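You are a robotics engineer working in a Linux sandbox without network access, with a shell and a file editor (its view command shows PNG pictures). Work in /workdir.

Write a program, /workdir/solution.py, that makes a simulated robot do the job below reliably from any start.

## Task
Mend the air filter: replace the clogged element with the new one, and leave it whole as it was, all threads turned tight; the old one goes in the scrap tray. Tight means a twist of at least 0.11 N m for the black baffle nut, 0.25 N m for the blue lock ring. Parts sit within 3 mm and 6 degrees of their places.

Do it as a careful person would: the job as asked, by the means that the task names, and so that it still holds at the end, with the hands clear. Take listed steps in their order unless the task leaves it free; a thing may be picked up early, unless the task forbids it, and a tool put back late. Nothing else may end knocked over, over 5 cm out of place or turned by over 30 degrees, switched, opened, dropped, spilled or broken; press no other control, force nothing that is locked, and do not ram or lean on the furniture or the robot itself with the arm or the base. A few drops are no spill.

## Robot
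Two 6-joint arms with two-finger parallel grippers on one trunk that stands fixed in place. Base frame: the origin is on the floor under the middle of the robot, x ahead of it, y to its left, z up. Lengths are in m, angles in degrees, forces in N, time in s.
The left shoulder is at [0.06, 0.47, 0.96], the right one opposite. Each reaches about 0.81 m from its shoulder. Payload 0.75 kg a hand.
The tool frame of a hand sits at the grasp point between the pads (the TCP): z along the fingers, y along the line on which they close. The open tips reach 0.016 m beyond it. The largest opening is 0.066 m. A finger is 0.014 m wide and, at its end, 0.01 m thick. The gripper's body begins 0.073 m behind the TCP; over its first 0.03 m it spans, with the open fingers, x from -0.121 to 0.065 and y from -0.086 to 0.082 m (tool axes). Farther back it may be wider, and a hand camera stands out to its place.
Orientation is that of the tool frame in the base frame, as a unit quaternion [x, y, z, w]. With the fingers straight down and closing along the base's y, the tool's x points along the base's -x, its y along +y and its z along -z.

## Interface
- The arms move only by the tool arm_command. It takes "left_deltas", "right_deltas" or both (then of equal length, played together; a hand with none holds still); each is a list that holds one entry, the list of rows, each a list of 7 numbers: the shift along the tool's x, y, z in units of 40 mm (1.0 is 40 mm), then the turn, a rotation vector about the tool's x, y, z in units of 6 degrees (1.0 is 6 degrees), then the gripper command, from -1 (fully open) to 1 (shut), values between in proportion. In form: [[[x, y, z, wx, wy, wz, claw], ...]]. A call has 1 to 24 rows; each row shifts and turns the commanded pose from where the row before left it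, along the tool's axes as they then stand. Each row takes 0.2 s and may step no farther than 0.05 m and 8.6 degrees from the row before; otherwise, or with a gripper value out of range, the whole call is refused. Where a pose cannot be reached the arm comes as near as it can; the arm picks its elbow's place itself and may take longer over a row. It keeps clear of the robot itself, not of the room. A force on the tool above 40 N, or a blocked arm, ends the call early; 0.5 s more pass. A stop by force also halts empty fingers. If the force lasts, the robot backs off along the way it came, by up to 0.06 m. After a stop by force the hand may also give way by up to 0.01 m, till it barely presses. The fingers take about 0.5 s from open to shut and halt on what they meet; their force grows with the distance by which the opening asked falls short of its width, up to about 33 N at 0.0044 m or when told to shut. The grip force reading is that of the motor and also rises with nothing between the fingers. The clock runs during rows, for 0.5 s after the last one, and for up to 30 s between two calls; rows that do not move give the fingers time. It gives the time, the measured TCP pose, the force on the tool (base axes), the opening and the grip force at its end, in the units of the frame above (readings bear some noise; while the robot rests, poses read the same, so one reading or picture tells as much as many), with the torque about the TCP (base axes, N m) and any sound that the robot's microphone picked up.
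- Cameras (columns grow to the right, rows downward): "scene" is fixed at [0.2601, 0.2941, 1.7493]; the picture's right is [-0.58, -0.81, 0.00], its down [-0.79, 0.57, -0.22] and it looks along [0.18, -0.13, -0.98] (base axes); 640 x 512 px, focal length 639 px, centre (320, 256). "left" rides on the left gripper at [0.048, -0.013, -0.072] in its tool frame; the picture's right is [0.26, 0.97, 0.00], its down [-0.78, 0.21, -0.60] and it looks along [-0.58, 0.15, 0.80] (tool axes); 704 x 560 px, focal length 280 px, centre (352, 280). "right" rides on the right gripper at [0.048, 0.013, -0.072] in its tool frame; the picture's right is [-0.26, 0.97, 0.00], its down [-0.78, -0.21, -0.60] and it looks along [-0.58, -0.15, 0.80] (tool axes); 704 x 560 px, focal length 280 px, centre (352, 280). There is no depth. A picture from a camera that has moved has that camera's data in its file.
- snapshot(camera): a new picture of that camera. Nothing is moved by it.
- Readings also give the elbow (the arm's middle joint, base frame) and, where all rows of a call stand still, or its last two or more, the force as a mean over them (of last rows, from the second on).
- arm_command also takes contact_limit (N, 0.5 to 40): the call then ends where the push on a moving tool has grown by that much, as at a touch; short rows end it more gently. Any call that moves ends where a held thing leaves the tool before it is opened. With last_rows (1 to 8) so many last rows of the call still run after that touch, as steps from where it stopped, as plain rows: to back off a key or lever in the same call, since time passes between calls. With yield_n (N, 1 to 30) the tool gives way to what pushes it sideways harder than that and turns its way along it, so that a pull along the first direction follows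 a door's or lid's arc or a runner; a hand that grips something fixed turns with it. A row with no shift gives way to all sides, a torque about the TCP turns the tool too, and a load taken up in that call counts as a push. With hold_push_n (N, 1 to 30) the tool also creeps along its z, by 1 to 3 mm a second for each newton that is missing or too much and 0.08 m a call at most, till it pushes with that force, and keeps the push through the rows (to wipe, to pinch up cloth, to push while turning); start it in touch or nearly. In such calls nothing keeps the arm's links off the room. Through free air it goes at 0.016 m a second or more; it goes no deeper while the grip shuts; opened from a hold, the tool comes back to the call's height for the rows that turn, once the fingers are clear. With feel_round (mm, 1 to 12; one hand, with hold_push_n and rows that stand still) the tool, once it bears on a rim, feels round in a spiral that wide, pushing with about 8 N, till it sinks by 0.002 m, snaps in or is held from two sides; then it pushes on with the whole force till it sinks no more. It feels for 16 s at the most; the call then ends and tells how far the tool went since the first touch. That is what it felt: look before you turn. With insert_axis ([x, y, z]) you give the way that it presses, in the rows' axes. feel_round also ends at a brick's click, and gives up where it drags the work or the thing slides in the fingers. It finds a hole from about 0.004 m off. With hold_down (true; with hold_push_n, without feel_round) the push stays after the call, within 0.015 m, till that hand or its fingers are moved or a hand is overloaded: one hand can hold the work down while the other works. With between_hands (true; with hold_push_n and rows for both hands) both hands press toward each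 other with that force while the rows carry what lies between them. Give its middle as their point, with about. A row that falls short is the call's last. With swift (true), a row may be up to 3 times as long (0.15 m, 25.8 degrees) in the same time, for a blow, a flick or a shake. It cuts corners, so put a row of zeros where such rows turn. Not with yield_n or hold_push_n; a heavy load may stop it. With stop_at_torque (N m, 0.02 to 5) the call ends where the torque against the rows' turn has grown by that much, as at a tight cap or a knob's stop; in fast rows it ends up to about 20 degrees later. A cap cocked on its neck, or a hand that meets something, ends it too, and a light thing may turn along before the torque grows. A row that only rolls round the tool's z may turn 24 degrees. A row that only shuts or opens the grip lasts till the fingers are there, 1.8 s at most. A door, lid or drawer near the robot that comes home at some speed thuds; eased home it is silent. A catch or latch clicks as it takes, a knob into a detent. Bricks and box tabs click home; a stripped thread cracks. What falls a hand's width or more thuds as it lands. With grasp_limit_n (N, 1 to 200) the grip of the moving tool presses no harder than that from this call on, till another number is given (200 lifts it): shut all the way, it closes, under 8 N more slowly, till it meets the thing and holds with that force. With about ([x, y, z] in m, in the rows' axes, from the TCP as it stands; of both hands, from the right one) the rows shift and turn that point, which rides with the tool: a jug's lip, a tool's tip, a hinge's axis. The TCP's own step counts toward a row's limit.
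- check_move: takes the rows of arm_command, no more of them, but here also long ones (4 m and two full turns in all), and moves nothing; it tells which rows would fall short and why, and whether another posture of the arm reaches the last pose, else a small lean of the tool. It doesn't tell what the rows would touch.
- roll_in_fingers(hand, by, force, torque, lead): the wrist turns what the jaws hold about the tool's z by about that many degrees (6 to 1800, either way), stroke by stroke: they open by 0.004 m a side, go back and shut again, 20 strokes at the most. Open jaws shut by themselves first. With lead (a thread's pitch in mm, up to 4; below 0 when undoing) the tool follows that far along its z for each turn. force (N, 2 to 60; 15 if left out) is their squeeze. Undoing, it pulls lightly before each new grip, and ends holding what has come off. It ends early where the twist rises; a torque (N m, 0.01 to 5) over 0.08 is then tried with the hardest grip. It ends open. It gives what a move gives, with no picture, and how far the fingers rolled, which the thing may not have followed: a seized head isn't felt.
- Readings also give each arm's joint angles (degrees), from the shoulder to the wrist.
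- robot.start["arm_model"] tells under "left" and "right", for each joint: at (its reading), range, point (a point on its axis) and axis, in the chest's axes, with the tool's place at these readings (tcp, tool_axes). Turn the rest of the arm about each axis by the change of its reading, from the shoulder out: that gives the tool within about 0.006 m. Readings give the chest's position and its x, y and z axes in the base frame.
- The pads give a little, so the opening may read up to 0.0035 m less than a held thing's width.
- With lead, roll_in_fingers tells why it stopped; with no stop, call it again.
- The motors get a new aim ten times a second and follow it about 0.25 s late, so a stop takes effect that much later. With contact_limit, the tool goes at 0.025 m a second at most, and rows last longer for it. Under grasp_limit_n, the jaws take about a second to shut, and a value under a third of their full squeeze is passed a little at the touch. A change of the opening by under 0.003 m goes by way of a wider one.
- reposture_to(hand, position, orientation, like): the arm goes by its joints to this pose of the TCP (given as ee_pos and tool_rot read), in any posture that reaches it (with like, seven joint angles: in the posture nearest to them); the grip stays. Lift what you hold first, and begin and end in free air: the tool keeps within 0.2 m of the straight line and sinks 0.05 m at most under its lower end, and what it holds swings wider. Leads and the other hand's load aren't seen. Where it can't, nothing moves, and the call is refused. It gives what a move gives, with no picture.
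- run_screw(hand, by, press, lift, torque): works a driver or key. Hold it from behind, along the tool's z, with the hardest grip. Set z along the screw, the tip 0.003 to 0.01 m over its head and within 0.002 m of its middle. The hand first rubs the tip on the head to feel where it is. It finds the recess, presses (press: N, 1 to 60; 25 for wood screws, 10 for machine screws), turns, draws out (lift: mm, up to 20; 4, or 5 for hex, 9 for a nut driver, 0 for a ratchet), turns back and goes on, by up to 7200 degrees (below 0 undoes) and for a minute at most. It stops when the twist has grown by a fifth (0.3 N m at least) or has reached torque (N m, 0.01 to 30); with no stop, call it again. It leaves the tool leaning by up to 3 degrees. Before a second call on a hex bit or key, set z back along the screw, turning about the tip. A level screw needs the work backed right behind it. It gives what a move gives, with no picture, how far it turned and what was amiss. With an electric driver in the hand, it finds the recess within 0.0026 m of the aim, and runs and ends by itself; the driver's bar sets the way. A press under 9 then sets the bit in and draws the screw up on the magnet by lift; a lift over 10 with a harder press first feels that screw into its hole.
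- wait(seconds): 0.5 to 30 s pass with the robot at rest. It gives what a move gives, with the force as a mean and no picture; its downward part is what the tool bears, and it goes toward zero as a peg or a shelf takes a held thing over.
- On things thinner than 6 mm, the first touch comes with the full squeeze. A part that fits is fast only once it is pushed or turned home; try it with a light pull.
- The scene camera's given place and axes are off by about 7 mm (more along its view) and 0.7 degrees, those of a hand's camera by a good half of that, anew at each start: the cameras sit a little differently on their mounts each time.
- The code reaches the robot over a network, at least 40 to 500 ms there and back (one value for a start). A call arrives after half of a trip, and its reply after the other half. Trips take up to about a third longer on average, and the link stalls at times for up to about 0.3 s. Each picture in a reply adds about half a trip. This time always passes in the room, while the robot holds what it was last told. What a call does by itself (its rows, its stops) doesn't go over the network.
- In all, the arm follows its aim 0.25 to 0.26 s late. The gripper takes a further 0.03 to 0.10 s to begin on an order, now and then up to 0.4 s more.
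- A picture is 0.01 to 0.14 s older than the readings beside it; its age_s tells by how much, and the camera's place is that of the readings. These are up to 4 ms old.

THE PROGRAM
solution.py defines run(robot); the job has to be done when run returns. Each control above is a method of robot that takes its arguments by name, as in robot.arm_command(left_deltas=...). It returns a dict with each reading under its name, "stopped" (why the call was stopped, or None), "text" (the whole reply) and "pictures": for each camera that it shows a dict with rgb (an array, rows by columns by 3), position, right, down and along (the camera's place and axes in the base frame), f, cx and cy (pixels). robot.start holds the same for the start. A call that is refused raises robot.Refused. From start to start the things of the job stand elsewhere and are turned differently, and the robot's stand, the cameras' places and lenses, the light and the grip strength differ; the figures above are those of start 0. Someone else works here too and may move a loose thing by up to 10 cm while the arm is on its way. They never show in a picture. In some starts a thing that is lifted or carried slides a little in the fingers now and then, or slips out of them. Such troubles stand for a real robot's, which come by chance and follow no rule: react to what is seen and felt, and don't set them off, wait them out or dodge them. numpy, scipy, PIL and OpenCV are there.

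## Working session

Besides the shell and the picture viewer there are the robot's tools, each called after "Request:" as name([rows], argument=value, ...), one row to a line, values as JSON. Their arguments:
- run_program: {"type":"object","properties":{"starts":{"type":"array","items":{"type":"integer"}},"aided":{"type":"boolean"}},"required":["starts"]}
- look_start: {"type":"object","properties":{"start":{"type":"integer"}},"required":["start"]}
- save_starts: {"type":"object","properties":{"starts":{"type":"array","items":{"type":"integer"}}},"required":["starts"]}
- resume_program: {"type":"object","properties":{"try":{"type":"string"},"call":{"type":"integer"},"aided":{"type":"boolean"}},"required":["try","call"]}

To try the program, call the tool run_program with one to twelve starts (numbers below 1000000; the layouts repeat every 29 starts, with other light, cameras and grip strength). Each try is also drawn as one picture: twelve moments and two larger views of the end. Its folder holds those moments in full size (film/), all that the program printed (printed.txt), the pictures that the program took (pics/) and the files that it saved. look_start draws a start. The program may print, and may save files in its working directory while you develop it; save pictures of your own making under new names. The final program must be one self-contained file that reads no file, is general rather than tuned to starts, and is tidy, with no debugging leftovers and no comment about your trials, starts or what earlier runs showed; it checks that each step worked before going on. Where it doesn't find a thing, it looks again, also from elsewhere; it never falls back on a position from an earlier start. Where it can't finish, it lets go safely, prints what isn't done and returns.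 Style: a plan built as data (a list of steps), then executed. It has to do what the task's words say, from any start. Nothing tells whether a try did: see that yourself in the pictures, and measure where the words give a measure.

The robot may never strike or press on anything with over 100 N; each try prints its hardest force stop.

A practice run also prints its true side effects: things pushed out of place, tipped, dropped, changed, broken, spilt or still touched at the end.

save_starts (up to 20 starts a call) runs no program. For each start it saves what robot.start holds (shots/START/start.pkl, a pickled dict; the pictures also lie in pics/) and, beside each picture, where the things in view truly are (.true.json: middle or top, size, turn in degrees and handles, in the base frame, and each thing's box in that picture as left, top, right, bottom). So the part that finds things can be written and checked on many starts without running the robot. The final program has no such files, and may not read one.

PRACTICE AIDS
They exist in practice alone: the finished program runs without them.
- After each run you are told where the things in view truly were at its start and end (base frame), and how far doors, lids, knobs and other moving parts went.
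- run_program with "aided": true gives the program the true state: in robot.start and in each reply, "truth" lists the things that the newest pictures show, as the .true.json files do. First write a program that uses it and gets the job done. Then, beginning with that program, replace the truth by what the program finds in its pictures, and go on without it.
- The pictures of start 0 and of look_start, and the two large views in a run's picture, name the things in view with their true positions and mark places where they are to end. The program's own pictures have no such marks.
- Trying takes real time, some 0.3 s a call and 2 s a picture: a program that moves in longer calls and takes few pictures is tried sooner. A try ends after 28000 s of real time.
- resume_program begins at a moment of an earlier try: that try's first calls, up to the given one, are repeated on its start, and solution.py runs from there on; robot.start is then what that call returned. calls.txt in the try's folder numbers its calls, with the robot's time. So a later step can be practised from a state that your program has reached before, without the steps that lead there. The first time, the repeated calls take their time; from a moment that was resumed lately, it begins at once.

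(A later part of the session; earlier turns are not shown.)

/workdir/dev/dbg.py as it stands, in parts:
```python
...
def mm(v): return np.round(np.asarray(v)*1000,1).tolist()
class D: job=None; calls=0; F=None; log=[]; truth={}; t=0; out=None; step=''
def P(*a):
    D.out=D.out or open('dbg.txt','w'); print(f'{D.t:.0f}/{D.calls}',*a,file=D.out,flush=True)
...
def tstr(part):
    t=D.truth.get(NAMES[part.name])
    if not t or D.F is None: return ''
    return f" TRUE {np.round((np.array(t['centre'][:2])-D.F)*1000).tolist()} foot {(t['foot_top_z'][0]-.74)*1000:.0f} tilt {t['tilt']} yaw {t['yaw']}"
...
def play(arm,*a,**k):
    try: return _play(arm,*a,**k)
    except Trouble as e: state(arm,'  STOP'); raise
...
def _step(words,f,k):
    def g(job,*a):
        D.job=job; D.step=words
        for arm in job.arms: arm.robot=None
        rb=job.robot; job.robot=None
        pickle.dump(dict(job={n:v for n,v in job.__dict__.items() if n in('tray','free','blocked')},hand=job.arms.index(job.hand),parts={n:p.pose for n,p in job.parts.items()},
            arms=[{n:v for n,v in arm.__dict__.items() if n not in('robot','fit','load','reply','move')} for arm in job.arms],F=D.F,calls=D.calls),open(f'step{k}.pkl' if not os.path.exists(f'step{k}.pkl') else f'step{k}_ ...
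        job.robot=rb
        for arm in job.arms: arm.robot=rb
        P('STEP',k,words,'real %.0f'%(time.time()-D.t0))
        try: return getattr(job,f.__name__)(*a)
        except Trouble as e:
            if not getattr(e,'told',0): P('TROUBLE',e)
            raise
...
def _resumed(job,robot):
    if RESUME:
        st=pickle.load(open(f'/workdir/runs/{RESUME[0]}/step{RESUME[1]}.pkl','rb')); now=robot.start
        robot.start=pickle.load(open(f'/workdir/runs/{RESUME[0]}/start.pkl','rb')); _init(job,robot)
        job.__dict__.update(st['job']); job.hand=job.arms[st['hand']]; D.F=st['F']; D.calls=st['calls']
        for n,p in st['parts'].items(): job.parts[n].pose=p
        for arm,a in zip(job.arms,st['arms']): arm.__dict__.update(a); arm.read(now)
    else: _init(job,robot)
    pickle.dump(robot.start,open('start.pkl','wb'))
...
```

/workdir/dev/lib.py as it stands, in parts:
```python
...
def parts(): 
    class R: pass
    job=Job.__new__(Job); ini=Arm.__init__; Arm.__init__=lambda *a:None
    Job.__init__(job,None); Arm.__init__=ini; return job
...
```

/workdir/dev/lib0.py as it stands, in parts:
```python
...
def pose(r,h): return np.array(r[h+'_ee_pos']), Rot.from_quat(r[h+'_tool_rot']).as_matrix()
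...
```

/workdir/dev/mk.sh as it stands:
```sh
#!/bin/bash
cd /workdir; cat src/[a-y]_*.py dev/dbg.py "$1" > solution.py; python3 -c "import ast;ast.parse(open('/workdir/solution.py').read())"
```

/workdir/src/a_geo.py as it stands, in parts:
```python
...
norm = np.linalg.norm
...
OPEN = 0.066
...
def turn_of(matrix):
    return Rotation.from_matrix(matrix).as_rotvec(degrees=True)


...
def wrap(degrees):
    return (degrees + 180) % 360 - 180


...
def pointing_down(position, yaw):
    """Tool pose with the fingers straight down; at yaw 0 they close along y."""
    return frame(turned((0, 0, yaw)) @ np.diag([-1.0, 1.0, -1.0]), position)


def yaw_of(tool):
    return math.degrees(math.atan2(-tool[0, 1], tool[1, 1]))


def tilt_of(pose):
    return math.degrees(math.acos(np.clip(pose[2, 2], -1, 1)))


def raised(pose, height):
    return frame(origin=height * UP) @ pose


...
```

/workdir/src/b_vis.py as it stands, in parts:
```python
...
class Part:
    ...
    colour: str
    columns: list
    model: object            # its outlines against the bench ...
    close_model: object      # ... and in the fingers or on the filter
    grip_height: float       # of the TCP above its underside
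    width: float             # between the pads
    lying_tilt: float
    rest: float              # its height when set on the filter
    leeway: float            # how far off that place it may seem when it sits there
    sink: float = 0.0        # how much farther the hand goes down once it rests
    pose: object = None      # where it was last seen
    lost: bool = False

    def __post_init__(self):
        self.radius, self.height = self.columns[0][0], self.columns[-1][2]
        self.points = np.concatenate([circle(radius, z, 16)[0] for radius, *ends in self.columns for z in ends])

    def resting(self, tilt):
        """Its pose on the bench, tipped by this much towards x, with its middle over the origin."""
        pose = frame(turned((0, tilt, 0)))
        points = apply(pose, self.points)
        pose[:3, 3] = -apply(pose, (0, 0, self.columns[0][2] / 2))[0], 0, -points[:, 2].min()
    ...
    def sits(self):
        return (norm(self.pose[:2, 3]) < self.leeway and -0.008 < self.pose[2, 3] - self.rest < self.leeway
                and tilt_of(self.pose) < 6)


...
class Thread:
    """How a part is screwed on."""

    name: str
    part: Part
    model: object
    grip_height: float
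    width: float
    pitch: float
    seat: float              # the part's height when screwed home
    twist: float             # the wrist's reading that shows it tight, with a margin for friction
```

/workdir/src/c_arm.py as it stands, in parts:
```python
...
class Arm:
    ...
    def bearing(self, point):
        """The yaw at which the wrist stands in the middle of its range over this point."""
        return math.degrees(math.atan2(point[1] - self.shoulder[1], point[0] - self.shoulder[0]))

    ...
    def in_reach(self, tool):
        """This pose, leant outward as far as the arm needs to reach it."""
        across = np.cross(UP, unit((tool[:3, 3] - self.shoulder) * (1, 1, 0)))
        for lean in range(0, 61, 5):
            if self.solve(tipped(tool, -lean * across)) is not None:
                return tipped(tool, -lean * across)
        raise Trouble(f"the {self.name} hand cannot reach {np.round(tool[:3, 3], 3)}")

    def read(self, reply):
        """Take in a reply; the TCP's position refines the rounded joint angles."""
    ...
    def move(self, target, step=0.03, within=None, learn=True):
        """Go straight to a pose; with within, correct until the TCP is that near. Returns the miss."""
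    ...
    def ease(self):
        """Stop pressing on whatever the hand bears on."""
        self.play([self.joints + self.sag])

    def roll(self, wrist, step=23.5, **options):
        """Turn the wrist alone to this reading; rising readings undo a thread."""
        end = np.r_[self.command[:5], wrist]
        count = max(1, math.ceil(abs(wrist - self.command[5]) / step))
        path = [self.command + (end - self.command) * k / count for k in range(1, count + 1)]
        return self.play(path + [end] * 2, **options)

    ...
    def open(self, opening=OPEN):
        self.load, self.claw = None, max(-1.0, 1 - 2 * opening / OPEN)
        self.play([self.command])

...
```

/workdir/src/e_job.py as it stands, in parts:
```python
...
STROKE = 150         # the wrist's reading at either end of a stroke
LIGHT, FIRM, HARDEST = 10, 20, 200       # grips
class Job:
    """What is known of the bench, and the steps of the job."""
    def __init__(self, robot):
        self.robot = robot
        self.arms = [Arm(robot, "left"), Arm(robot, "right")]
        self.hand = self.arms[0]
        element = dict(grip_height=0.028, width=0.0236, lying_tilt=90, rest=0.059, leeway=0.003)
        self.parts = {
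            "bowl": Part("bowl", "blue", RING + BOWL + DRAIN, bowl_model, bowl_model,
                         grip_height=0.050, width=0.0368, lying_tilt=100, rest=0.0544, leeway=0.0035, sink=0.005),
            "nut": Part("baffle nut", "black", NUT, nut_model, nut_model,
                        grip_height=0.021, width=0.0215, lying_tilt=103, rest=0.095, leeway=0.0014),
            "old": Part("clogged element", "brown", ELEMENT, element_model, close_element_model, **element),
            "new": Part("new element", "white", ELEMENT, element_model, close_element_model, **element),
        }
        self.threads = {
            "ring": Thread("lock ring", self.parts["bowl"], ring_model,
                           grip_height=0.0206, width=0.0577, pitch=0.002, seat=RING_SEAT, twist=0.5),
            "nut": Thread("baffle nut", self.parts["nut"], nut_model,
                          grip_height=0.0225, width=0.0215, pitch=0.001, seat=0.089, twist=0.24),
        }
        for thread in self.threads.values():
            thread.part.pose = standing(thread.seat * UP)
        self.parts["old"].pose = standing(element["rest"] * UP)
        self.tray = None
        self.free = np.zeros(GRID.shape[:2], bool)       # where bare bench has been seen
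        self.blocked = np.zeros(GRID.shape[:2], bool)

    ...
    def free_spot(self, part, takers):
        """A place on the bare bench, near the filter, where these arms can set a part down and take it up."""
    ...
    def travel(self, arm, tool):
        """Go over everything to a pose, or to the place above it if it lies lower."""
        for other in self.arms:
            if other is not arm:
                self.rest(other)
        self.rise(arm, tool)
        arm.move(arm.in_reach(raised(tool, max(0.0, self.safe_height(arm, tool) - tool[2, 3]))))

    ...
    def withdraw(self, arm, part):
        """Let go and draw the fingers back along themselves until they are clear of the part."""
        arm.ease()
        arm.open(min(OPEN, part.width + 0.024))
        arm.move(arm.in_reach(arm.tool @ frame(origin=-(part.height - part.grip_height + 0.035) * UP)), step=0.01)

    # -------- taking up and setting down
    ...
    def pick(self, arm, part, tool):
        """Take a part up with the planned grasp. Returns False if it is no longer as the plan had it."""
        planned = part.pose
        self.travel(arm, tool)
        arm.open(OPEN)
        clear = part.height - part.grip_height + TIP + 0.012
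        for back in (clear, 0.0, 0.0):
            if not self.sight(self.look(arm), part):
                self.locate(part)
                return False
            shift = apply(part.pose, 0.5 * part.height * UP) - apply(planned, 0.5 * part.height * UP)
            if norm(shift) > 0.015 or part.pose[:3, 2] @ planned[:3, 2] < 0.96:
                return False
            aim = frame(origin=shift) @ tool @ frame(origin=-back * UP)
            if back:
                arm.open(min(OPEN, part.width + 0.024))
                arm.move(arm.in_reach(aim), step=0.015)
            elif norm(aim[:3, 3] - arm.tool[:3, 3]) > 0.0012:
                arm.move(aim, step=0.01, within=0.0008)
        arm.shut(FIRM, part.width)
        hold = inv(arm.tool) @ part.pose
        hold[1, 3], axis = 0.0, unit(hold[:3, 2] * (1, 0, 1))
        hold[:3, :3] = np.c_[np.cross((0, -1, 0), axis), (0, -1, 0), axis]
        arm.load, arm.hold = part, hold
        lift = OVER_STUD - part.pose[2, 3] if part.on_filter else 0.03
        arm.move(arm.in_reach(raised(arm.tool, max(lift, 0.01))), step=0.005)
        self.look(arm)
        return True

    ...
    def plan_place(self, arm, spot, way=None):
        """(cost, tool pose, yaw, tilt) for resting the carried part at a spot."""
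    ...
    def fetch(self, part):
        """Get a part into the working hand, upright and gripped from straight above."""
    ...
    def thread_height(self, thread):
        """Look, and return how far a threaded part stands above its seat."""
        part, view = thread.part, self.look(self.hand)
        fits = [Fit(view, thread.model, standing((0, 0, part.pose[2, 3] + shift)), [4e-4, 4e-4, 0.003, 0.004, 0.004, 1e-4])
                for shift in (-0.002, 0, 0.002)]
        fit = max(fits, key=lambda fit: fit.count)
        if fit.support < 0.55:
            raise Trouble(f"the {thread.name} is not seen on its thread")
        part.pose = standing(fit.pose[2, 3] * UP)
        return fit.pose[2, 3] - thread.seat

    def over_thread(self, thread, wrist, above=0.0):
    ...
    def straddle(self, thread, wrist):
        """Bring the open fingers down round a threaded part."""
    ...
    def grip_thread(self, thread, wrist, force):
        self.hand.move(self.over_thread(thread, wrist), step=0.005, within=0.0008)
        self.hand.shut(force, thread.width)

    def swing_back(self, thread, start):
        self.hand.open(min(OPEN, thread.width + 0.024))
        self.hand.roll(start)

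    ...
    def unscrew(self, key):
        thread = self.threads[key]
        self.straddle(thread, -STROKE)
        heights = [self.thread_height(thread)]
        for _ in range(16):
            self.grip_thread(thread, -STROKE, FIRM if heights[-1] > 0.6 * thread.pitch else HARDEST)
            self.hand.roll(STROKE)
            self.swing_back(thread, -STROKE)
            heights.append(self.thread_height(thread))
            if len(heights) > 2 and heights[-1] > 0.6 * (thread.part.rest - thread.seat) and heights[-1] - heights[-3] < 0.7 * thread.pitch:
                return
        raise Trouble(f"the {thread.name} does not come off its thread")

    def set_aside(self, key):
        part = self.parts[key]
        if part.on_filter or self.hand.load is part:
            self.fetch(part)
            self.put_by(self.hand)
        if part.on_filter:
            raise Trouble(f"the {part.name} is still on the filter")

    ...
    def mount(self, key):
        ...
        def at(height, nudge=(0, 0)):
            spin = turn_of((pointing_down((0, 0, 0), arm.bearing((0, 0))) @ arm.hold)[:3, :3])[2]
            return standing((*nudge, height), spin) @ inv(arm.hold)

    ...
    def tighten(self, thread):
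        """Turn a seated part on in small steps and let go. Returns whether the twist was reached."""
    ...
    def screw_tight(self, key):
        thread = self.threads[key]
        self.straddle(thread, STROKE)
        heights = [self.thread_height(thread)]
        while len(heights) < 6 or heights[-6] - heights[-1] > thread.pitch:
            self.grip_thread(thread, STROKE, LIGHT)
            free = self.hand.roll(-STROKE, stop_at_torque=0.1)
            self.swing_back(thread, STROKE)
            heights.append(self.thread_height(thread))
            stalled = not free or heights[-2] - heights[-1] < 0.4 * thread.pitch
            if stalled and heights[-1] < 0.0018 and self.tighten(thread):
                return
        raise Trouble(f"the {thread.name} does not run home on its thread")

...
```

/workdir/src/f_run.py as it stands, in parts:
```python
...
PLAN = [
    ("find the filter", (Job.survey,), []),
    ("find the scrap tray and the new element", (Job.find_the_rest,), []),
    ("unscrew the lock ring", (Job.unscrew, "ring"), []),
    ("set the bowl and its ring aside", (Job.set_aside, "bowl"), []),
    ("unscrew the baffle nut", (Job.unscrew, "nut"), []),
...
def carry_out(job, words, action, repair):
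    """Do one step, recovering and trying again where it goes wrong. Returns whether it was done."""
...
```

```bash
cd /workdir && for r in 018_start1 018_start2 018_start12 019_start1; do echo "== $r"; grep -B3 -A3 -m2 "slipped" runs/$r/dbg.txt | cut -c1-200; tail -2 runs/$r/dbg.txt | cut -c1-330; done; echo; for s in 0 1 2 3 12 14; do grep " hold " runs/021_start$s/dbg.txt | awk '{gsub(/[\[\],]/,""); printf "%s ", $6}' | cut -c1-330; echo; done
```

```text
== 018_start1
139/67   #15 sight bowl True [-0.6, -0.7, 54.1] tilt 0.9  TRUE [0.0, 0.0] foot 54 tilt 0 yaw -40.0
144/70   #16 sight bowl True [-0.2, -0.7, 54.4] tilt 1.4  TRUE [0.0, 0.0] foot 54 tilt 0 yaw -40.0
146/71    shut n1 l [-2.1, 1.0, 103.1] lean 0.4 q6 4.4 lag [-0.0, 0.0, -0.1, -0.1, -0.1, 0.0] op 36.4 19.7 Tz -0.01 
149/72 TROUBLE in move the bowl slipped out of the fingers
156/78   #17 sight bowl False [-1.8, 1.1, 0.0] tilt 0.0  TRUE [0.0, 0.0] foot 54 tilt 0 yaw -47.0
163/80   #18 sight bowl False [-1.8, 1.1, 0.0] tilt 0.0  TRUE [0.0, 0.0] foot 54 tilt 0 yaw -47.0
168/82   #19 jump [2.3, -0.1, -0.9] 1.00 124
910/318 {'new element': ([0.521, -0.148, 0.755], 0), 'black baffle nut': ([0.415, 0.08, 0.836], 0), 'blue lock ring': ([0.415, 0.08, 0.802], 0), 'clogged element': ([0.415, 0.08, 0.814], 0)}
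910/318 END real 1063
== 018_start2
726/415   #94 hold [0.8, -0.4, 56.6] -1.3 s 0.78 at [0.5, 0.2, 62.4] tilt 0.5  TRUE [1.0, 0.0] foot 61 tilt 1 yaw -32.0
734/419   press True aim [0.8, 0.3, 106.0] l [-0.0, -0.0, 107.5] lean 1.4 q6 -0.6 lag [0.1, 0.4, 0.2, 0.0, -0.7, -0.3] op 36.6 18.8 Tz 0.03 
734/420   #95 hold [2.0, -0.6, 52.7] -0.3 s 0.74 at [-0.7, 0.4, 54.7] tilt 1.3  TRUE [0.0, 0.0] foot 54 tilt 0 yaw -33.0
738/421 TROUBLE in move the bowl slipped out of the fingers
743/427   #96 sight bowl False [2.8, -0.8, 0.0] tilt 0.0  TRUE [0.0, 0.0] foot 54 tilt 0 yaw -36.0
748/429   #97 sight bowl False [2.8, -0.8, 0.0] tilt 0.0  TRUE [0.0, 0.0] foot 54 tilt 0 yaw -36.0
756/432   #98 sight bowl False [2.8, -0.8, 0.0] tilt 0.0  TRUE [0.0, 0.0] foot 54 tilt 0 yaw -36.0
1478/690 {'new element': ([0.465, 0.08, 0.814], 0), 'black baffle nut': ([0.465, 0.08, 0.836], 0), 'blue lock ring': ([0.465, 0.08, 0.802], 0), 'clogged element': ([0.407, 0.302, 0.759], 0)}
1478/690 END real 1831
== 018_start12
731/429   #101 hold [0.4, -0.6, 52.9] 1.1 s 0.79 at [-0.1, 1.2, 62.9] tilt 0.2  TRUE [1.0, 0.0] foot 59 tilt 1 yaw -31.0
736/431   press True aim [1.0, 0.1, 102.3] l [0.3, -0.6, 104.7] lean 0.9 q6 0.8 lag [0.1, 0.7, 0.2, -0.1, -0.6, -0.1] op 36.5 15.9 Tz 0.03 
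736/432   #102 hold [0.8, -0.7, 48.0] 2.2 s 0.74 at [-0.9, 0.5, 56.7] tilt 1.4  TRUE [0.0, 0.0] foot 54 tilt 0 yaw -32.0
740/433 TROUBLE in move the bowl slipped out of the fingers
745/439   #103 sight bowl False [2.1, -3.3, 0.0] tilt 0.0  TRUE [0.0, 0.0] foot 54 tilt 0 yaw -31.0
750/441   #104 sight bowl False [2.1, -3.3, 0.0] tilt 0.0  TRUE [0.0, 0.0] foot 54 tilt 0 yaw -31.0
758/444   #105 jump [-2.6, -0.0, 0.0] 0.87 94
2075/907 {'new element': ([0.315, 0.08, 0.814], 0), 'black baffle nut': ([0.315, 0.08, 0.836], 0), 'blue lock ring': ([0.315, 0.08, 0.802], 0), 'clogged element': ([0.378, 0.268, 0.759], 0)}
2075/907 END real 2660
== 019_start1
156/82 [-2.5, 1.6, 125.2] [-2.8, 3.0, -2.8] 36.8 18.5 [([0.414, 0.08, 0.819], 0), ([0.413, 0.081, 0.853], 0)]
159/84 [-2.3, 1.7, 128.6] [6.2, -6.6, -1.1] 36.8 18.3 [([0.415, 0.08, 0.822], 0), ([0.414, 0.081, 0.856], 0)]
161/86 [-2.7, 1.8, 131.5] [6.9, -7.5, 1.4] 36.8 18.1 [([0.414, 0.081, 0.825], 0), ([0.414, 0.081, 0.859], 0)]
164/87 TROUBLE in move the bowl slipped out of the fingers
164/87 ning: 0.01
left_grasp_force: 18.6
left_joint angles: [47.1, 38.8, 0.0, 66.8, 1.3, 74.6, 3.9]
164/89 {'new element': ([0.521, -0.148, 0.755], 0), 'black baffle nut': ([0.415, 0.08, 0.836], 0), 'blue lock ring': ([0.415, 0.08, 0.802], 0), 'clogged element': ([0.415, 0.08, 0.814], 0)}
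164/89 END real 60

54.7 54.2 53.8 21.9 22.2 22.0 28.4 28.3 28.3 28.4 30.2 29.2 29.2 30.2 29.4 29.9 29.5 30.3 31.0 31.1 29.3 21.5 21.7 19.2 21.7 21.4 51.6 52.3 52.5 52.7 51.0 

54.9 54.0 53.8 20.3 20.6 20.5 27.4 27.5 27.5 27.5 29.2 29.5 30.1 29.6 30.0 29.8 29.9 28.4 21.3 21.5 21.5 21.5 21.2 52.8 53.7 54.3 52.3 50.1 

54.2 53.6 53.5 23.0 23.5 23.5 26.1 26.2 26.2 26.1 29.8 29.3 29.1 28.9 28.9 22.4 25.0 24.9 24.9 25.0 25.0 25.0 25.1 25.3 53.9 54.5 54.9 54.8 52.6 

55.6 55.5 55.4 21.8 22.3 22.1 29.8 29.7 29.8 29.8 27.9 28.1 28.8 27.6 27.9 27.6 29.0 29.3 29.5 29.3 29.3 22.3 22.4 22.4 22.4 22.6 22.5 22.5 22.4 22.2 20.4 20.6 20.5 20.7 20.3 20.2 20.2 20.2 20.1 20.1 20.2 20.2 20.2 20.2 20.2 20.1 20.2 20.0 20.1 20.1 19.9 22.3 22.4 22.3 22.4 22.3 22.4 22.4 22.5 22.4 22.4 22.3 22.3 22.5 22.4 22.4 

55.3 55.1 54.9 21.9 22.1 22.0 27.2 27.2 27.1 27.1 28.8 29.4 29.6 29.5 29.7 22.7 22.9 22.8 22.9 22.8 54.4 54.5 54.7 54.7 49.9 

53.5 53.5 53.1 22.2 22.2 22.2 28.5 28.5 29.8 29.6 27.6 29.0 29.0 29.0 28.0 22.2 22.4 22.3 22.3 22.1 52.5 53.4 52.9 53.1 51.9 
```

```bash
cd /workdir && python3 - <<'EOF'
import re
def sub(path, old, new):
    s=open(path).read(); assert s.count(old)==1,(path,old,s.count(old)); open(path,'w').write(s.replace(old,new))
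B='src/b_vis.py'; E='src/e_job.py'
sub(B,"""    leeway: float            # how far off that place it may seem when it sits there
""","""    leeway: float            # how much higher it may seem when it sits there
""")
sub(B,"""    pose: object = None      # where it was last seen
    lost: bool = False
""","""    pose: object = None      # where it was last seen
    turn: float = 0.0        # how far carrying it has turned it
    lost: bool = False
""")
sub(B,"""        return (norm(self.pose[:2, 3]) < self.leeway and -0.008 < self.pose[2, 3] - self.rest < self.leeway
                and tilt_of(self.pose) < 6)
""","""        return norm(self.pose[:2, 3]) < 0.003 and -0.008 < self.pose[2, 3] - self.rest < self.leeway and tilt_of(self.pose) < 6
""")
sub(B,"""    twist: float             # the wrist's reading that shows it tight, with a margin for friction
""","""    twist: float             # the wrist's reading that shows it tight, with a margin for friction
    gauged: bool = False     # whether seat is as the camera has seen it
""")
sub(E,"rest=0.095, leeway=0.0014)","rest=0.095, leeway=0.0005)")
sub(E,"""        arm.ease()
        arm.open(min(OPEN, part.width + 0.024))
        arm.move(arm.in_reach(arm.tool @""","""        arm.ease()
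        arm.open(min(OPEN, part.width + 0.024))
        part.turn += yaw_of(arm.tool)
        arm.move(arm.in_reach(arm.tool @""")
sub(E,"""        arm.load, arm.hold = part, hold
""","""        arm.load, arm.hold = part, hold
        part.turn -= yaw_of(arm.tool)
""")
sub(E,'''        """Look, and return how far a threaded part stands above its seat."""''','''        """Look, and return the height of a part on its thread."""''')
sub(E,"        return fit.pose[2, 3] - thread.seat\n","        return fit.pose[2, 3]\n")
sub(E,"""        thread = self.threads[key]
        self.straddle(thread, -STROKE)
        heights = [self.thread_height(thread)]
        for _ in range(16):
            self.grip_thread(thread, -STROKE, FIRM if heights[-1] > 0.6 * thread.pitch else HARDEST)
            self.hand.roll(STROKE)
            self.swing_back(thread, -STROKE)
            heights.append(self.thread_height(thread))
            if len(heights) > 2 and heights[-1] > 0.6 * (thread.part.rest - thread.seat) and heights[-1] - heights[-3] < 0.7 * thread.pitch:
                return
""",'''        """Turn a part back, stroke by stroke, until it is well off its seat and rises no more."""
        thread = self.threads[key]
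        if self.hand.load or not thread.part.on_filter:
            return
        self.straddle(thread, -STROKE)
        heights = [self.thread_height(thread)]
        if not thread.gauged:
            thread.seat, thread.gauged = heights[0], True
        for _ in range(16):
            self.grip_thread(thread, -STROKE, FIRM if heights[-1] - thread.seat > 0.6 * thread.pitch else HARDEST)
            self.hand.roll(STROKE)
            self.swing_back(thread, -STROKE)
            heights.append(self.thread_height(thread))
            if len(heights) > 2 and heights[-1] - thread.seat > 0.003 and heights[-1] - heights[-3] < 0.7 * thread.pitch:
                thread.part.rest = np.mean(heights[-2:])
                return
''')
sub(E,"""            spin = turn_of((pointing_down((0, 0, 0), arm.bearing((0, 0))) @ arm.hold)[:3, :3])[2]
""","""            spin = turn_of((pointing_down((0, 0, 0), yaw) @ arm.hold)[:3, :3])[2]
""")
sub(E,"""        self.fetch(part)

        def at(""","""        self.fetch(part)
        yaw = arm.bearing((0, 0)) + np.clip(wrap(-part.turn - arm.bearing((0, 0))), -90, 90)

        def at(""")
sub(E,"if stalled and heights[-1] < 0.0018 and self.tighten(thread):","if stalled and heights[-1] - thread.seat < 0.002 and self.tighten(thread):")
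sub('dev/dbg.py',"parts={n:p.pose for n,p in job.parts.items()},","parts={n:p.pose for n,p in job.parts.items()},more={n:(p.rest,p.turn) for n,p in job.parts.items()},seats={n:(t.seat,t.gauged) for n,t in job.threads.items()},")
sub('dev/dbg.py',"        for arm,a in zip(job.arms,st['arms'])","        for n,p in st.get('more',{}).items(): job.parts[n].rest,job.parts[n].turn=p\n        for n,p in st.get('seats',{}).items(): job.threads[n].seat,job.threads[n].gauged=p\n        for arm,a in zip(job.arms,st['arms'])")
EOF
cat > dev/x4.py <<'EOF'

# deliberate drops of the new element from several heights
def drop(job,arm):
    part=arm.load; row=lambda c:{arm.name+'_deltas':[[[0]*6+[c]]]}
    job.robot.arm_command(**row(max(-1,1-2*(part.width+.012)/OPEN))); job.robot.arm_command(**row(1.0))
    try: arm.play([arm.command])
    except Trouble: pass
    job.robot.wait(seconds=2)
    job.robot.snapshot(camera=arm.name); job.robot.snapshot(camera='scene')
    P('DROPPED',part.name,'from',mm(arm.tool[:3,3]),tstr(part))
def drops(job,key,cases):
    part=job.parts[key]; rng=np.random.default_rng(int(abs(D.F[0]*1e4+D.F[1]*1e3)))
    for place,h in cases:
        assert carry_out(job,'fetch',(Job.fetch,key) if False else (lambda job:job.fetch(part),),[]), 'no fetch'
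        arm=job.hand; P('FETCHED',tstr(part),mm(arm.hold[:3,3]),'slant %.1f'%math.degrees(math.atan2(arm.hold[0,2],-arm.hold[2,2])))
        spot=job.free_spot(part,{arm}) if place is None else np.array([*place,0])
        tool=job.plan_place(arm,spot)[1]
        job.travel(arm,raised(tool,h)); arm.move(arm.in_reach(raised(tool,h)))
        drop(job,arm)
        carry_out(job,'recover',(Job.recover,),[])
    carry_out(job,'fetch',(lambda job:job.fetch(part),),[]); P('FETCHED',tstr(part))
def exp(job): drops(job,'new',[(None,.04),(None,.12),((0.03,0.06),.12),(None,.08)])
Job.exp=exp
PLAN[2:]=[('exp',(exp,),[])]
Job.let_go=lambda job:None
EOF
dev/mk.sh dev/x4.py
```

```text
(no output)
```

Request:
run_program(starts=[12,14,2], aided=true)

```text
start 12: the program crashed; ended at 963 s after 403 calls; force stops 0; side effects: none; picture: runs/022_start12/film.png
truly, at the start (base frame, m): yellow swirl ring middle [0.315, 0.08, 0.796], turned -90.0 degrees; new element middle [0.407, 0.06, 0.755], turned 43.0 degrees; clear filter bowl middle [0.315, 0.08, 0.831], turned -90.0 degrees; black baffle nut middle [0.315, 0.08, 0.836], turned -90.0 degrees; blue lock ring middle [0.315, 0.08, 0.797], turned -90.0 degrees; clogged element middle [0.315, 0.08, 0.814], turned -90.0 degrees; filter scrap top [0.376, 0.272, 0.744], turned -70.0 degrees; leaflet middle [0.642, -0.049, 0.873], turned -108.0 degrees; scrap tray middle [0.376, 0.272, 0.754], turned -70.0 degrees
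truly, at the end (base frame, m): yellow swirl ring middle [0.315, 0.08, 0.796], turned -90.0 degrees; new element middle [0.185, 0.19, 0.753], turned -128.0 degrees; clear filter bowl middle [0.315, 0.08, 0.831], turned -90.0 degrees; black baffle nut middle [0.315, 0.08, 0.836], turned -90.0 degrees; blue lock ring middle [0.315, 0.08, 0.797], turned -90.0 degrees; clogged element middle [0.315, 0.08, 0.814], turned -90.0 degrees; filter scrap top [0.376, 0.272, 0.744], turned -70.0 degrees; scrap tray middle [0.376, 0.272, 0.754], turned -70.0 degrees; blue abrasive flap middle [0.345, -0.494, 0.766], turned 0.0 degrees; red abrasive flap middle [0.409, -0.494, 0.766], turned 0.0 degrees; green abrasive flap middle [0.281, -0.494, 0.766], turned 0.0 degrees; red abrasive flap middle [0.345, -0.54, 0.766], turned 0.0 degrees; blue abrasive flap middle [0.409, -0.54, 0.766], turned 0.0 degrees; blue abrasive flap middle [0.281, -0.54, 0.766], turned 0.0 degrees; cream flap holder middle [0.345, -0.54, 0.747], turned -90.0 degrees; green abrasive flap middle [0.345, -0.586, 0.766], turned 0.0 degrees
Trying to fetch: the new element could not be taken up.
Trying to fetch: the new element could not be taken up.
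Trying to fetch: the new element could not be taken up.
Trying to fetch: the new element could not be taken up.
Trying to fetch: the fingers shut to 0.0000 m instead of 0.0236 m.
Traceback (most recent call last):
  File "solution.py", line 1513, in run
    try: _run(Spy(robot))
         ~~~~^^^^^^^^^^^^
  File "solution.py", line 1408, in run
    if not carry_out(job, *step):
           ~~~~~~~~~^^^^^^^^^^^^
  File "solution.py", line 1397, in carry_out
    method(job, *arguments)
    ~~~~~~^^^^^^^^^^^^^^^^^
  File "solution.py", line 1487, in g
    try: return getattr(job,f.__name__)(*a)
                ~~~~~~~~~~~~~~~~~~~~~~~^^^^
  File "solution.py", line 1537, in exp
    def exp(job): drops(job,'new',[(None,.04),(None,.12),((0.03,0.06),.12),(None,.08)])
                  ~~~~~^^^^^^^^^^^^^^^^^^^^^^^^^^^^^^^^^^^^^^^^^^^^^^^^^^^^^^^^^^^^^^^^
  File "solution.py", line 1529, in drops
    assert carry_out(job,'fetch',(Job.fetch,key) if False else (lambda job:job.fetch(part),),[]), 'no fetch'
           ~~~~~~~~~^^^^^^^^^^^^^^^^^^^^^^^^^^^^^^^^^^^^^^^^^^^^^^^^^^^^^^^^^^^^^^^^^^^^^^^^^^^^
AssertionError: no fetch

start 14: the program ran to its end; ended at 216 s after 136 calls; force stops 1, the hardest at 40 N; side effects: filter element is still touched; picture: runs/022_start14/film.png
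truly, at the start (base frame, m): yellow swirl ring middle [0.415, 0.13, 0.796], turned -90.0 degrees; new element middle [0.375, 0.04, 0.755], turned 125.0 degrees; clear filter bowl middle [0.415, 0.13, 0.831], turned -90.0 degrees; black baffle nut middle [0.415, 0.13, 0.836], turned -90.0 degrees; blue lock ring middle [0.415, 0.13, 0.797], turned -90.0 degrees; clogged element middle [0.415, 0.13, 0.814], turned -90.0 degrees; filter scrap top [0.497, 0.355, 0.744], turned -97.0 degrees; scrap tray middle [0.497, 0.355, 0.754], turned -97.0 degrees
truly, at the end (base frame, m): new element middle [0.504, 0.207, 0.906], turned 69.0 degrees; clear filter bowl middle [0.415, 0.13, 0.831], turned -90.0 degrees; black baffle nut middle [0.415, 0.13, 0.836], turned -90.0 degrees; blue lock ring middle [0.415, 0.13, 0.797], turned -90.0 degrees; clogged element middle [0.415, 0.13, 0.814], turned -90.0 degrees; filter scrap top [0.497, 0.355, 0.744], turned -97.0 degrees; scrap tray middle [0.497, 0.355, 0.754], turned -97.0 degrees; leaflet middle [0.731, 0.139, 0.873], turned -109.0 degrees; green abrasive flap middle [0.381, -0.444, 0.766], turned 0.0 degrees; blue abrasive flap middle [0.381, -0.49, 0.766], turned 0.0 degrees; blue abrasive flap middle [0.445, -0.444, 0.766], turned 0.0 degrees; red abrasive flap middle [0.445, -0.49, 0.766], turned 0.0 degrees; red abrasive flap middle [0.381, -0.536, 0.766], turned 0.0 degrees; red abrasive flap middle [0.509, -0.444, 0.766], turned 0.0 degrees; green abrasive flap middle [0.445, -0.536, 0.766], turned 0.0 degrees; cream flap holder middle [0.445, -0.49, 0.747], turned -90.0 degrees
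Trying to fetch: the left arm was stopped (stopped in row 6 (left hand): the force on the tool passed its limit at 40 N (the readings are from after the stop); the commanded pose is now the measured one).
Trying to fetch: the left hand cannot set the new element down.
Trying to exp: the left hand cannot set the new element down.
Trying to exp: the left hand cannot set the new element down.
Trying to exp: the left hand cannot set the new element down.
Trying to exp: the left hand cannot set the new element down.
Trying to exp: the left hand cannot set the new element down.
Not done: exp; end.

start 2: the program crashed; ended at 1489 s after 563 calls; force stops 2, the hardest at 43 N; side effects: filter element on the floor; picture: runs/022_start2/film.png
truly, at the start (base frame, m): yellow swirl ring middle [0.465, 0.08, 0.796], turned -90.0 degrees; new element middle [0.349, 0.185, 0.755], turned -29.0 degrees; clear filter bowl middle [0.465, 0.08, 0.831], turned -90.0 degrees; black baffle nut middle [0.465, 0.08, 0.836], turned -90.0 degrees; blue lock ring middle [0.465, 0.08, 0.797], turned -90.0 degrees; clogged element middle [0.465, 0.08, 0.814], turned -90.0 degrees; filter scrap top [0.407, 0.304, 0.744], turned -105.0 degrees; scrap tray middle [0.407, 0.304, 0.754], turned -105.0 degrees
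truly, at the end (base frame, m): clear filter bowl middle [0.465, 0.08, 0.831], turned -90.0 degrees; black baffle nut middle [0.465, 0.08, 0.836], turned -90.0 degrees; blue lock ring middle [0.465, 0.08, 0.797], turned -90.0 degrees; clogged element middle [0.465, 0.08, 0.814], turned -90.0 degrees; filter scrap top [0.407, 0.304, 0.744], turned -105.0 degrees; green abrasive flap middle [0.431, -0.494, 0.766], turned 0.0 degrees; blue abrasive flap middle [0.431, -0.54, 0.766], turned 0.0 degrees; blue abrasive flap middle [0.495, -0.494, 0.766], turned 0.0 degrees; red abrasive flap middle [0.495, -0.54, 0.766], turned 0.0 degrees; red abrasive flap middle [0.431, -0.586, 0.766], turned 0.0 degrees; scrap tray middle [0.407, 0.304, 0.754], turned -105.0 degrees; cream flap holder middle [0.495, -0.54, 0.747], turned -90.0 degrees; red abrasive flap middle [0.559, -0.494, 0.766], turned 0.0 degrees; green abrasive flap middle [0.495, -0.586, 0.766], turned 0.0 degrees; blue abrasive flap middle [0.559, -0.54, 0.766], turned 0.0 degrees
Trying to recover: the new element is nowhere to be seen.
Trying to recover: the new element is nowhere to be seen.
Trying to recover: the new element is nowhere to be seen.
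Trying to recover: the new element is nowhere to be seen.
Trying to recover: the new element is nowhere to be seen.
Trying to fetch: the new element is nowhere to be seen.
Trying to fetch: neither hand can reach the new element.
Trying to fetch: the new element could not be taken up.
Trying to fetch: the left arm was stopped (stopped in row 12 (left hand): the force on the tool passed its limit at 40 N (the readings are from after the stop); the commanded pose is now the measured one).
Trying to fetch: the left arm was stopped (stopped in row 4 (left hand): the force on the tool passed its limit at 43 N (the readings are from after the stop); the commanded pose is now the measured one).
Traceback (most recent call last):
  File "solution.py", line 1513, in run
    try: _run(Spy(robot))
         ~~~~^^^^^^^^^^^^
  File "solution.py", line 1408, in run
    if not carry_out(job, *step):
           ~~~~~~~~~^^^^^^^^^^^^
  File "solution.py", line 1397, in carry_out
    method(job, *arguments)
    ~~~~~~^^^^^^^^^^^^^^^^^
  File "solution.py", line 1487, in g
    try: return getattr(job,f.__name__)(*a)
                ~~~~~~~~~~~~~~~~~~~~~~~^^^^
  File "solution.py", line 1537, in exp
    def exp(job): drops(job,'new',[(None,.04),(None,.12),((0.03,0.06),.12),(None,.08)])
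                  ~~~~~^^^^^^^^^^^^^^^^^^^^^^^^^^^^^^^^^^^^^^^^^^^^^^^^^^^^^^^^^^^^^^^^
  File "solution.py", line 1529, in drops
    assert carry_out(job,'fetch',(Job.fetch,key) if False else (lambda job:job.fetch(part),),[]), 'no fetch'
           ~~~~~~~~~^^^^^^^^^^^^^^^^^^^^^^^^^^^^^^^^^^^^^^^^^^^^^^^^^^^^^^^^^^^^^^^^^^^^^^^^^^^^
AssertionError: no fetch
```

```bash
cd /workdir; for s in 12 14 2; do echo "== $s"; grep -v " shut n\|jump" runs/022_start$s/dbg.txt | awk '/STEP 2/{p=1} p' | sed 's/new element//' | cut -c1-150 | head -42; done
```

```text
== 12
37/18 STEP 2 exp real 62
44/21   #6 sight  True [91.5, -20.7, 5.1] tilt 0.4  TRUE [92.0, -20.0] foot 0 tilt 0 yaw 43.0
48/24   #7 sight  True [91.7, -20.4, 1.2] tilt 0.6  TRUE [92.0, -20.0] foot 0 tilt 0 yaw 43.0
51/26   #8 sight  True [91.8, -20.2, 0.2] tilt 0.4  TRUE [92.0, -20.0] foot 0 tilt 0 yaw 43.0
56/29   #9 hold [-1.2, 0.3, 29.1] -0.2 s 1.00 at [91.6, -19.0, 25.8] tilt 0.6  TRUE [92.0, -19.0] foot 27 tilt 0 yaw 43.0
56/29  pick  left True [91.5, -19.4, 31.5] yaw 30 lean 0
56/29 FETCHED  TRUE [92.0, -19.0] foot 27 tilt 0 yaw 43.0 [-1.2, 0.3, 29.1] slant -0.2
56/29   spot [128.0, 56.0, 0.0]
68/35   STOP l [126.5, 55.4, 73.0] lean 0.4 q6 11.3 lag [0.2, 0.2, 0.1, 0.2, -0.3, -0.0] op 0.0 0.2 Tz -0.01 
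70/38 DROPPED  from [126.5, 55.4, 73.0]  TRUE [127.0, 36.0] foot 0 tilt 0 yaw -17.0
77/44   #10 sight  True [126.2, 36.0, 3.4] tilt 0.4  TRUE [127.0, 36.0] foot 0 tilt 0 yaw -17.0
77/44  recovered
80/47   #11 sight  True [126.2, 36.1, 3.7] tilt 0.4  TRUE [127.0, 36.0] foot 0 tilt 0 yaw -17.0
85/50   #12 sight  True [127.1, 35.8, 2.2] tilt 0.5  TRUE [127.0, 36.0] foot 0 tilt 0 yaw -17.0
87/52   #13 sight  True [127.5, 35.4, 1.5] tilt 0.5  TRUE [127.0, 36.0] foot 0 tilt 0 yaw -17.0
94/56   #14 hold [-0.6, 0.2, 28.4] 0.0 s 0.94 at [126.9, 35.9, 28.8] tilt 0.4  TRUE [126.0, 37.0] foot 28 tilt 0 yaw -16.0
94/56  pick  left True [126.4, 36.0, 31.4] yaw -30 lean 0
94/56 FETCHED  TRUE [126.0, 37.0] foot 28 tilt 0 yaw -16.0 [-0.6, 0.2, 28.4] slant 0.0
94/56   spot [128.0, 56.0, 0.0]
102/60    text: heard: thud
105/62   STOP l [127.6, 58.1, 150.4] lean 0.3 q6 -4.0 lag [-0.0, 0.2, -0.1, 0.2, -0.1, 0.1] op 0.3 0.1 Tz 0.02 
107/65 DROPPED  from [127.6, 58.1, 150.4]  TRUE [126.0, 57.0] foot 0 tilt 0 yaw -32.0
113/71   #15 sight  True [125.2, 56.8, 3.9] tilt 0.3  TRUE [126.0, 57.0] foot 0 tilt 0 yaw -32.0
113/71  recovered
116/74   #16 sight  True [124.9, 56.5, 4.6] tilt 0.3  TRUE [126.0, 57.0] foot 0 tilt 0 yaw -32.0
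120/77   #17 sight  True [125.9, 56.1, 2.5] tilt 0.4  TRUE [126.0, 57.0] foot 0 tilt 0 yaw -32.0
124/80   #18 sight  True [126.2, 56.0, 2.0] tilt 0.4  TRUE [126.0, 57.0] foot 0 tilt 0 yaw -32.0
130/83   #19 hold [-0.1, 0.1, 28.4] -0.1 s 0.97 at [127.1, 55.1, 30.8] tilt 0.3  TRUE [126.0, 56.0] foot 29 tilt 0 yaw -32.0
130/83  pick  left True [125.3, 56.7, 31.9] yaw -30 lean 0
130/83 FETCHED  TRUE [126.0, 56.0] foot 29 tilt 0 yaw -32.0 [-0.1, 0.1, 28.4] slant -0.1
138/87    text: heard: thud, thud
141/89   STOP l [30.4, 60.4, 150.9] lean 0.3 q6 -25.5 lag [0.0, 0.2, 0.1, 0.1, -0.1, -0.0] op 0.0 3.2 Tz 0.01 
143/92 DROPPED  from [30.4, 60.4, 150.9]  TRUE [-130.0, 110.0] foot -1 tilt 90 yaw -128.0
149/98   #20 sight  False [30.4, 60.4, 0.0] tilt 0.0  TRUE [-130.0, 110.0] foot -1 tilt 90 yaw -128.0
153/100   #21 sight  False [30.4, 60.4, 0.0] tilt 0.0  TRUE [-130.0, 110.0] foot -1 tilt 90 yaw -128.0
159/102   #22 sight  True [-141.0, 117.3, 17.2] tilt 88.9  TRUE [-130.0, 110.0] foot -1 tilt 90 yaw -128.0
159/102  recovered
172/106   #23 sight  False [-141.0, 117.3, 17.2] tilt 88.9  TRUE [-130.0, 110.0] foot -1 tilt 90 yaw -128.0
181/109   #24 sight  False [-141.0, 117.3, 17.2] tilt 88.9  TRUE [-130.0, 110.0] foot -1 tilt 90 yaw -128.0
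187/111   #25 sight  True [-141.4, 118.9, 17.2] tilt 88.3  TRUE [-130.0, 110.0] foot -1 tilt 90 yaw -128.0
187/111  pick  left False [-123.4, 102.9, 25.9] yaw 141 lean 38
199/115   #26 sight  False [-141.4, 118.9, 17.2] tilt 88.3  TRUE [-130.0, 110.0] foot -1 tilt 90 yaw -128.0
== 14
42/18 STEP 2 exp real 69
45/21   #6 sight  True [-39.4, -90.2, 2.9] tilt 0.5  TRUE [-40.0, -90.0] foot 0 tilt 0 yaw 125.0
49/24   #7 sight  True [-39.6, -90.5, 1.1] tilt 0.3  TRUE [-40.0, -90.0] foot 0 tilt 0 yaw 125.0
54/28   #8 sight  True [-39.6, -90.8, 0.9] tilt 0.6  TRUE [-40.0, -90.0] foot 0 tilt 0 yaw 125.0
59/31   #9 hold [-1.4, 0.2, 28.0] 0.4 s 0.92 at [-40.2, -90.0, 29.5] tilt 0.2  TRUE [-40.0, -90.0] foot 29 tilt 0 yaw 125.0
59/31  pick  left True [-39.5, -90.1, 29.8] yaw -120 lean 0
59/31 FETCHED  TRUE [-40.0, -90.0] foot 29 tilt 0 yaw 125.0 [-1.4, 0.2, 28.0] slant 0.4
59/31   spot [124.0, 64.0, 0.0]
71/37   STOP l [124.1, 63.8, 71.1] lean 0.5 q6 -42.6 lag [0.0, 0.2, 0.1, -0.2, -0.0, 0.2] op 0.0 7.4 Tz 0.04 
73/40 DROPPED  from [124.1, 63.8, 71.1]  TRUE [107.0, 38.0] foot -4 tilt 90 yaw 145.0
80/46   #10 sight  True [98.9, 26.2, 14.5] tilt 88.8  TRUE [107.0, 38.0] foot -4 tilt 90 yaw 145.0
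80/46  recovered
89/50   #11 sight  True [98.9, 26.2, 15.3] tilt 88.4  TRUE [107.0, 38.0] foot -4 tilt 90 yaw 145.0
94/53   #12 sight  True [98.4, 26.2, 12.7] tilt 89.6  TRUE [107.0, 38.0] foot -4 tilt 90 yaw 145.0
98/56   #13 sight  True [98.6, 26.3, 13.2] tilt 89.1  TRUE [107.0, 38.0] foot -4 tilt 90 yaw 145.0
102/59   #14 hold [12.0, 0.1, 21.2] -51.7 s 1.00 at [99.1, 25.7, 40.5] tilt 89.7  TRUE [108.0, 38.0] foot 24 tilt 90 yaw 145.0
102/59  pick  left True [111.9, 44.9, 23.1] yaw 55 lean 38
102/59   spot [124.0, 64.0, 0.0]
111/62   #15 hold [11.6, 0.2, 22.0] -51.1 s 1.00 at [122.5, 65.1, 153.6] tilt 0.3  TRUE [123.0, 66.0] foot 151 tilt 179 yaw 63.0
114/64   #16 hold [11.6, 0.2, 22.0] -51.0 s 1.00 at [129.6, 63.9, 37.3] tilt 3.1  TRUE [130.0, 66.0] foot 34 tilt 176 yaw 75.0
118/65   press aim [114.3, 64.2, 22.9] l [124.3, 71.2, 30.5] lean 52.2 q6 144.4 lag [-1.2, 0.8, 0.3, 0.2, -0.3, -2.8] op 23.4 19.4 Tz 1.1 
122/68    text: stops so far: 1, the hardest at 40 N
122/68   STOP l [114.7, 95.7, 47.9] lean 52.3 q6 144.7 lag [0.1, 0.7, -0.5, 0.4, 0.0, 0.3] op 47.4 0.1 Tz -0.13 stopped in row 6 (left hand): the forc
122/68 TROUBLE in move the left arm was stopped (stopped in row 6 (left hand): the force on the tool passed its limit at 40 N (the readings are from a
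123/69    text: stops so far: 1, the hardest at 40 N
124/70    text: stops so far: 1, the hardest at 40 N
127/71    text: stops so far: 1, the hardest at 40 N
128/72    text: stops so far: 1, the hardest at 40 N
129/73    text: stops so far: 1, the hardest at 40 N
129/73  recovered
134/74    text: stops so far: 1, the hardest at 40 N
138/75    text: stops so far: 1, the hardest at 40 N
138/76    text: stops so far: 1, the hardest at 40 N
138/77   #17 sight  True [138.4, 69.7, 3.6] tilt 0.4  TRUE [138.0, 70.0] foot 0 tilt 180 yaw 64.0
140/78    text: stops so far: 1, the hardest at 40 N
143/79    text: stops so far: 1, the hardest at 40 N
143/80   #18 sight  True [137.9, 69.2, 2.3] tilt 0.3  TRUE [138.0, 70.0] foot 0 tilt 180 yaw 64.0
145/81    text: stops so far: 1, the hardest at 40 N
146/82    text: stops so far: 1, the hardest at 40 N
148/83    text: stops so far: 1, the hardest at 40 N
150/84    text: stops so far: 1, the hardest at 40 N
151/85    text: stops so far: 1, the hardest at 40 N
== 2
38/18 STEP 2 exp real 64
44/21   #6 sight  True [-116.8, 104.6, 4.9] tilt 0.1  TRUE [-116.0, 105.0] foot 0 tilt 0 yaw -29.0
48/24   #7 sight  True [-116.5, 106.0, 2.8] tilt 0.4  TRUE [-116.0, 105.0] foot 0 tilt 0 yaw -29.0
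51/26   #8 sight  True [-116.1, 106.6, 2.0] tilt 0.3  TRUE [-116.0, 105.0] foot 0 tilt 0 yaw -29.0
56/29   #9 hold [-0.6, 0.1, 28.8] 0.2 s 0.99 at [-115.7, 106.6, 31.9] tilt 0.3  TRUE [-116.0, 105.0] foot 31 tilt 0 yaw -29.0
56/29  pick  left True [-115.4, 104.8, 31.9] yaw 30 lean 0
56/29 FETCHED  TRUE [-116.0, 105.0] foot 31 tilt 0 yaw -29.0 [-0.6, 0.1, 28.8] slant 0.2
56/29   spot [76.0, 128.0, 0.0]
68/35   STOP l [75.0, 127.7, 65.0] lean 0.5 q6 -1.9 lag [-0.0, -0.3, 0.1, -0.1, -0.0, 0.1] op 0.0 0.1 Tz 0.04 
70/38 DROPPED  from [75.0, 127.7, 65.0]  TRUE [68.0, 127.0] foot 0 tilt 0 yaw -88.0
77/44   #10 sight  True [67.2, 128.0, 5.6] tilt 0.5  TRUE [68.0, 127.0] foot 0 tilt 0 yaw -88.0
77/44  recovered
80/47   #11 sight  True [67.2, 127.7, 4.3] tilt 0.1  TRUE [68.0, 127.0] foot 0 tilt 0 yaw -88.0
84/50   #12 sight  True [66.9, 128.0, 2.7] tilt 0.3  TRUE [68.0, 127.0] foot 0 tilt 0 yaw -88.0
87/52   #13 sight  True [67.3, 128.5, 2.2] tilt 0.6  TRUE [68.0, 127.0] foot 0 tilt 0 yaw -88.0
91/55   #14 hold [-1.0, 0.2, 27.9] 0.2 s 0.94 at [66.6, 127.3, 31.0] tilt 0.5  TRUE [67.0, 127.0] foot 29 tilt 0 yaw -89.0
91/55  pick  left True [67.2, 127.9, 33.6] yaw -30 lean 0
91/55 FETCHED  TRUE [67.0, 127.0] foot 29 tilt 0 yaw -89.0 [-1.0, 0.2, 27.9] slant 0.2
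91/55   spot [84.0, 124.0, 0.0]
99/59    text: heard: thud
102/61   STOP l [84.0, 124.6, 152.1] lean 0.5 q6 -2.7 lag [-0.0, 0.1, 0.2, 0.0, -0.2, 0.1] op 0.0 0.1 Tz 0.03 
104/64 DROPPED  from [84.0, 124.6, 152.1]  TRUE [84.0, 121.0] foot 0 tilt 0 yaw -89.0
110/70   #15 sight  True [83.5, 121.8, 4.5] tilt 0.3  TRUE [84.0, 121.0] foot 0 tilt 0 yaw -89.0
110/70  recovered
113/73   #16 sight  True [83.6, 122.0, 5.0] tilt 0.3  TRUE [84.0, 121.0] foot 0 tilt 0 yaw -89.0
117/76   #17 sight  True [83.6, 121.9, 2.5] tilt 0.5  TRUE [84.0, 121.0] foot 0 tilt 0 yaw -89.0
121/79   #18 sight  True [83.9, 122.1, 2.1] tilt 0.6  TRUE [84.0, 121.0] foot 0 tilt 0 yaw -89.0
128/83   #19 hold [0.2, -0.0, 29.8] -0.1 s 0.90 at [83.0, 122.0, 27.5] tilt 0.1  TRUE [83.0, 122.0] foot 26 tilt 0 yaw -89.0
128/83  pick  left True [83.6, 121.9, 32.5] yaw -30 lean 0
128/83 FETCHED  TRUE [83.0, 122.0] foot 26 tilt 0 yaw -89.0 [0.2, -0.0, 29.8] slant -0.1
137/87    text: heard: thud
138/88    text: heard: thud, thud
139/89   STOP l [29.8, 60.3, 151.6] lean 0.1 q6 -38.6 lag [0.0, 0.2, 0.0, 0.2, -0.1, -0.1] op 0.0 0.1 Tz 0.06 
142/92 DROPPED  from [29.8, 60.3, 151.6]  TRUE [-807.0, 321.0] foot -740 tilt 180 yaw -69.0
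147/98   #20 sight  False [29.8, 60.3, 0.0] tilt 0.0  TRUE [-807.0, 321.0] foot -740 tilt 180 yaw -69.0
152/100   #21 sight  False [29.8, 60.3, 0.0] tilt 0.0  TRUE [-807.0, 321.0] foot -740 tilt 180 yaw -69.0
158/102   #22 sight  False [29.8, 60.3, 0.0] tilt 0.0  TRUE [-807.0, 321.0] foot -740 tilt 180 yaw -69.0
163/104   #23 sight  False [29.8, 60.3, 0.0] tilt 0.0  TRUE [-807.0, 321.0] foot -740 tilt 180 yaw -69.0
170/106   #24 sight  False [29.8, 60.3, 0.0] tilt 0.0  TRUE [-807.0, 321.0] foot -740 tilt 180 yaw -69.0
178/109   #25 sight  False [29.8, 60.3, 0.0] tilt 0.0  TRUE [-807.0, 321.0] foot -740 tilt 180 yaw -69.0
183/111   #26 sight  False [29.8, 60.3, 0.0] tilt 0.0  TRUE [-807.0, 321.0] foot -740 tilt 180 yaw -69.0
192/114   #27 sight  False [29.8, 60.3, 0.0] tilt 0.0  TRUE [-807.0, 321.0] foot -740 tilt 180 yaw -69.0
```

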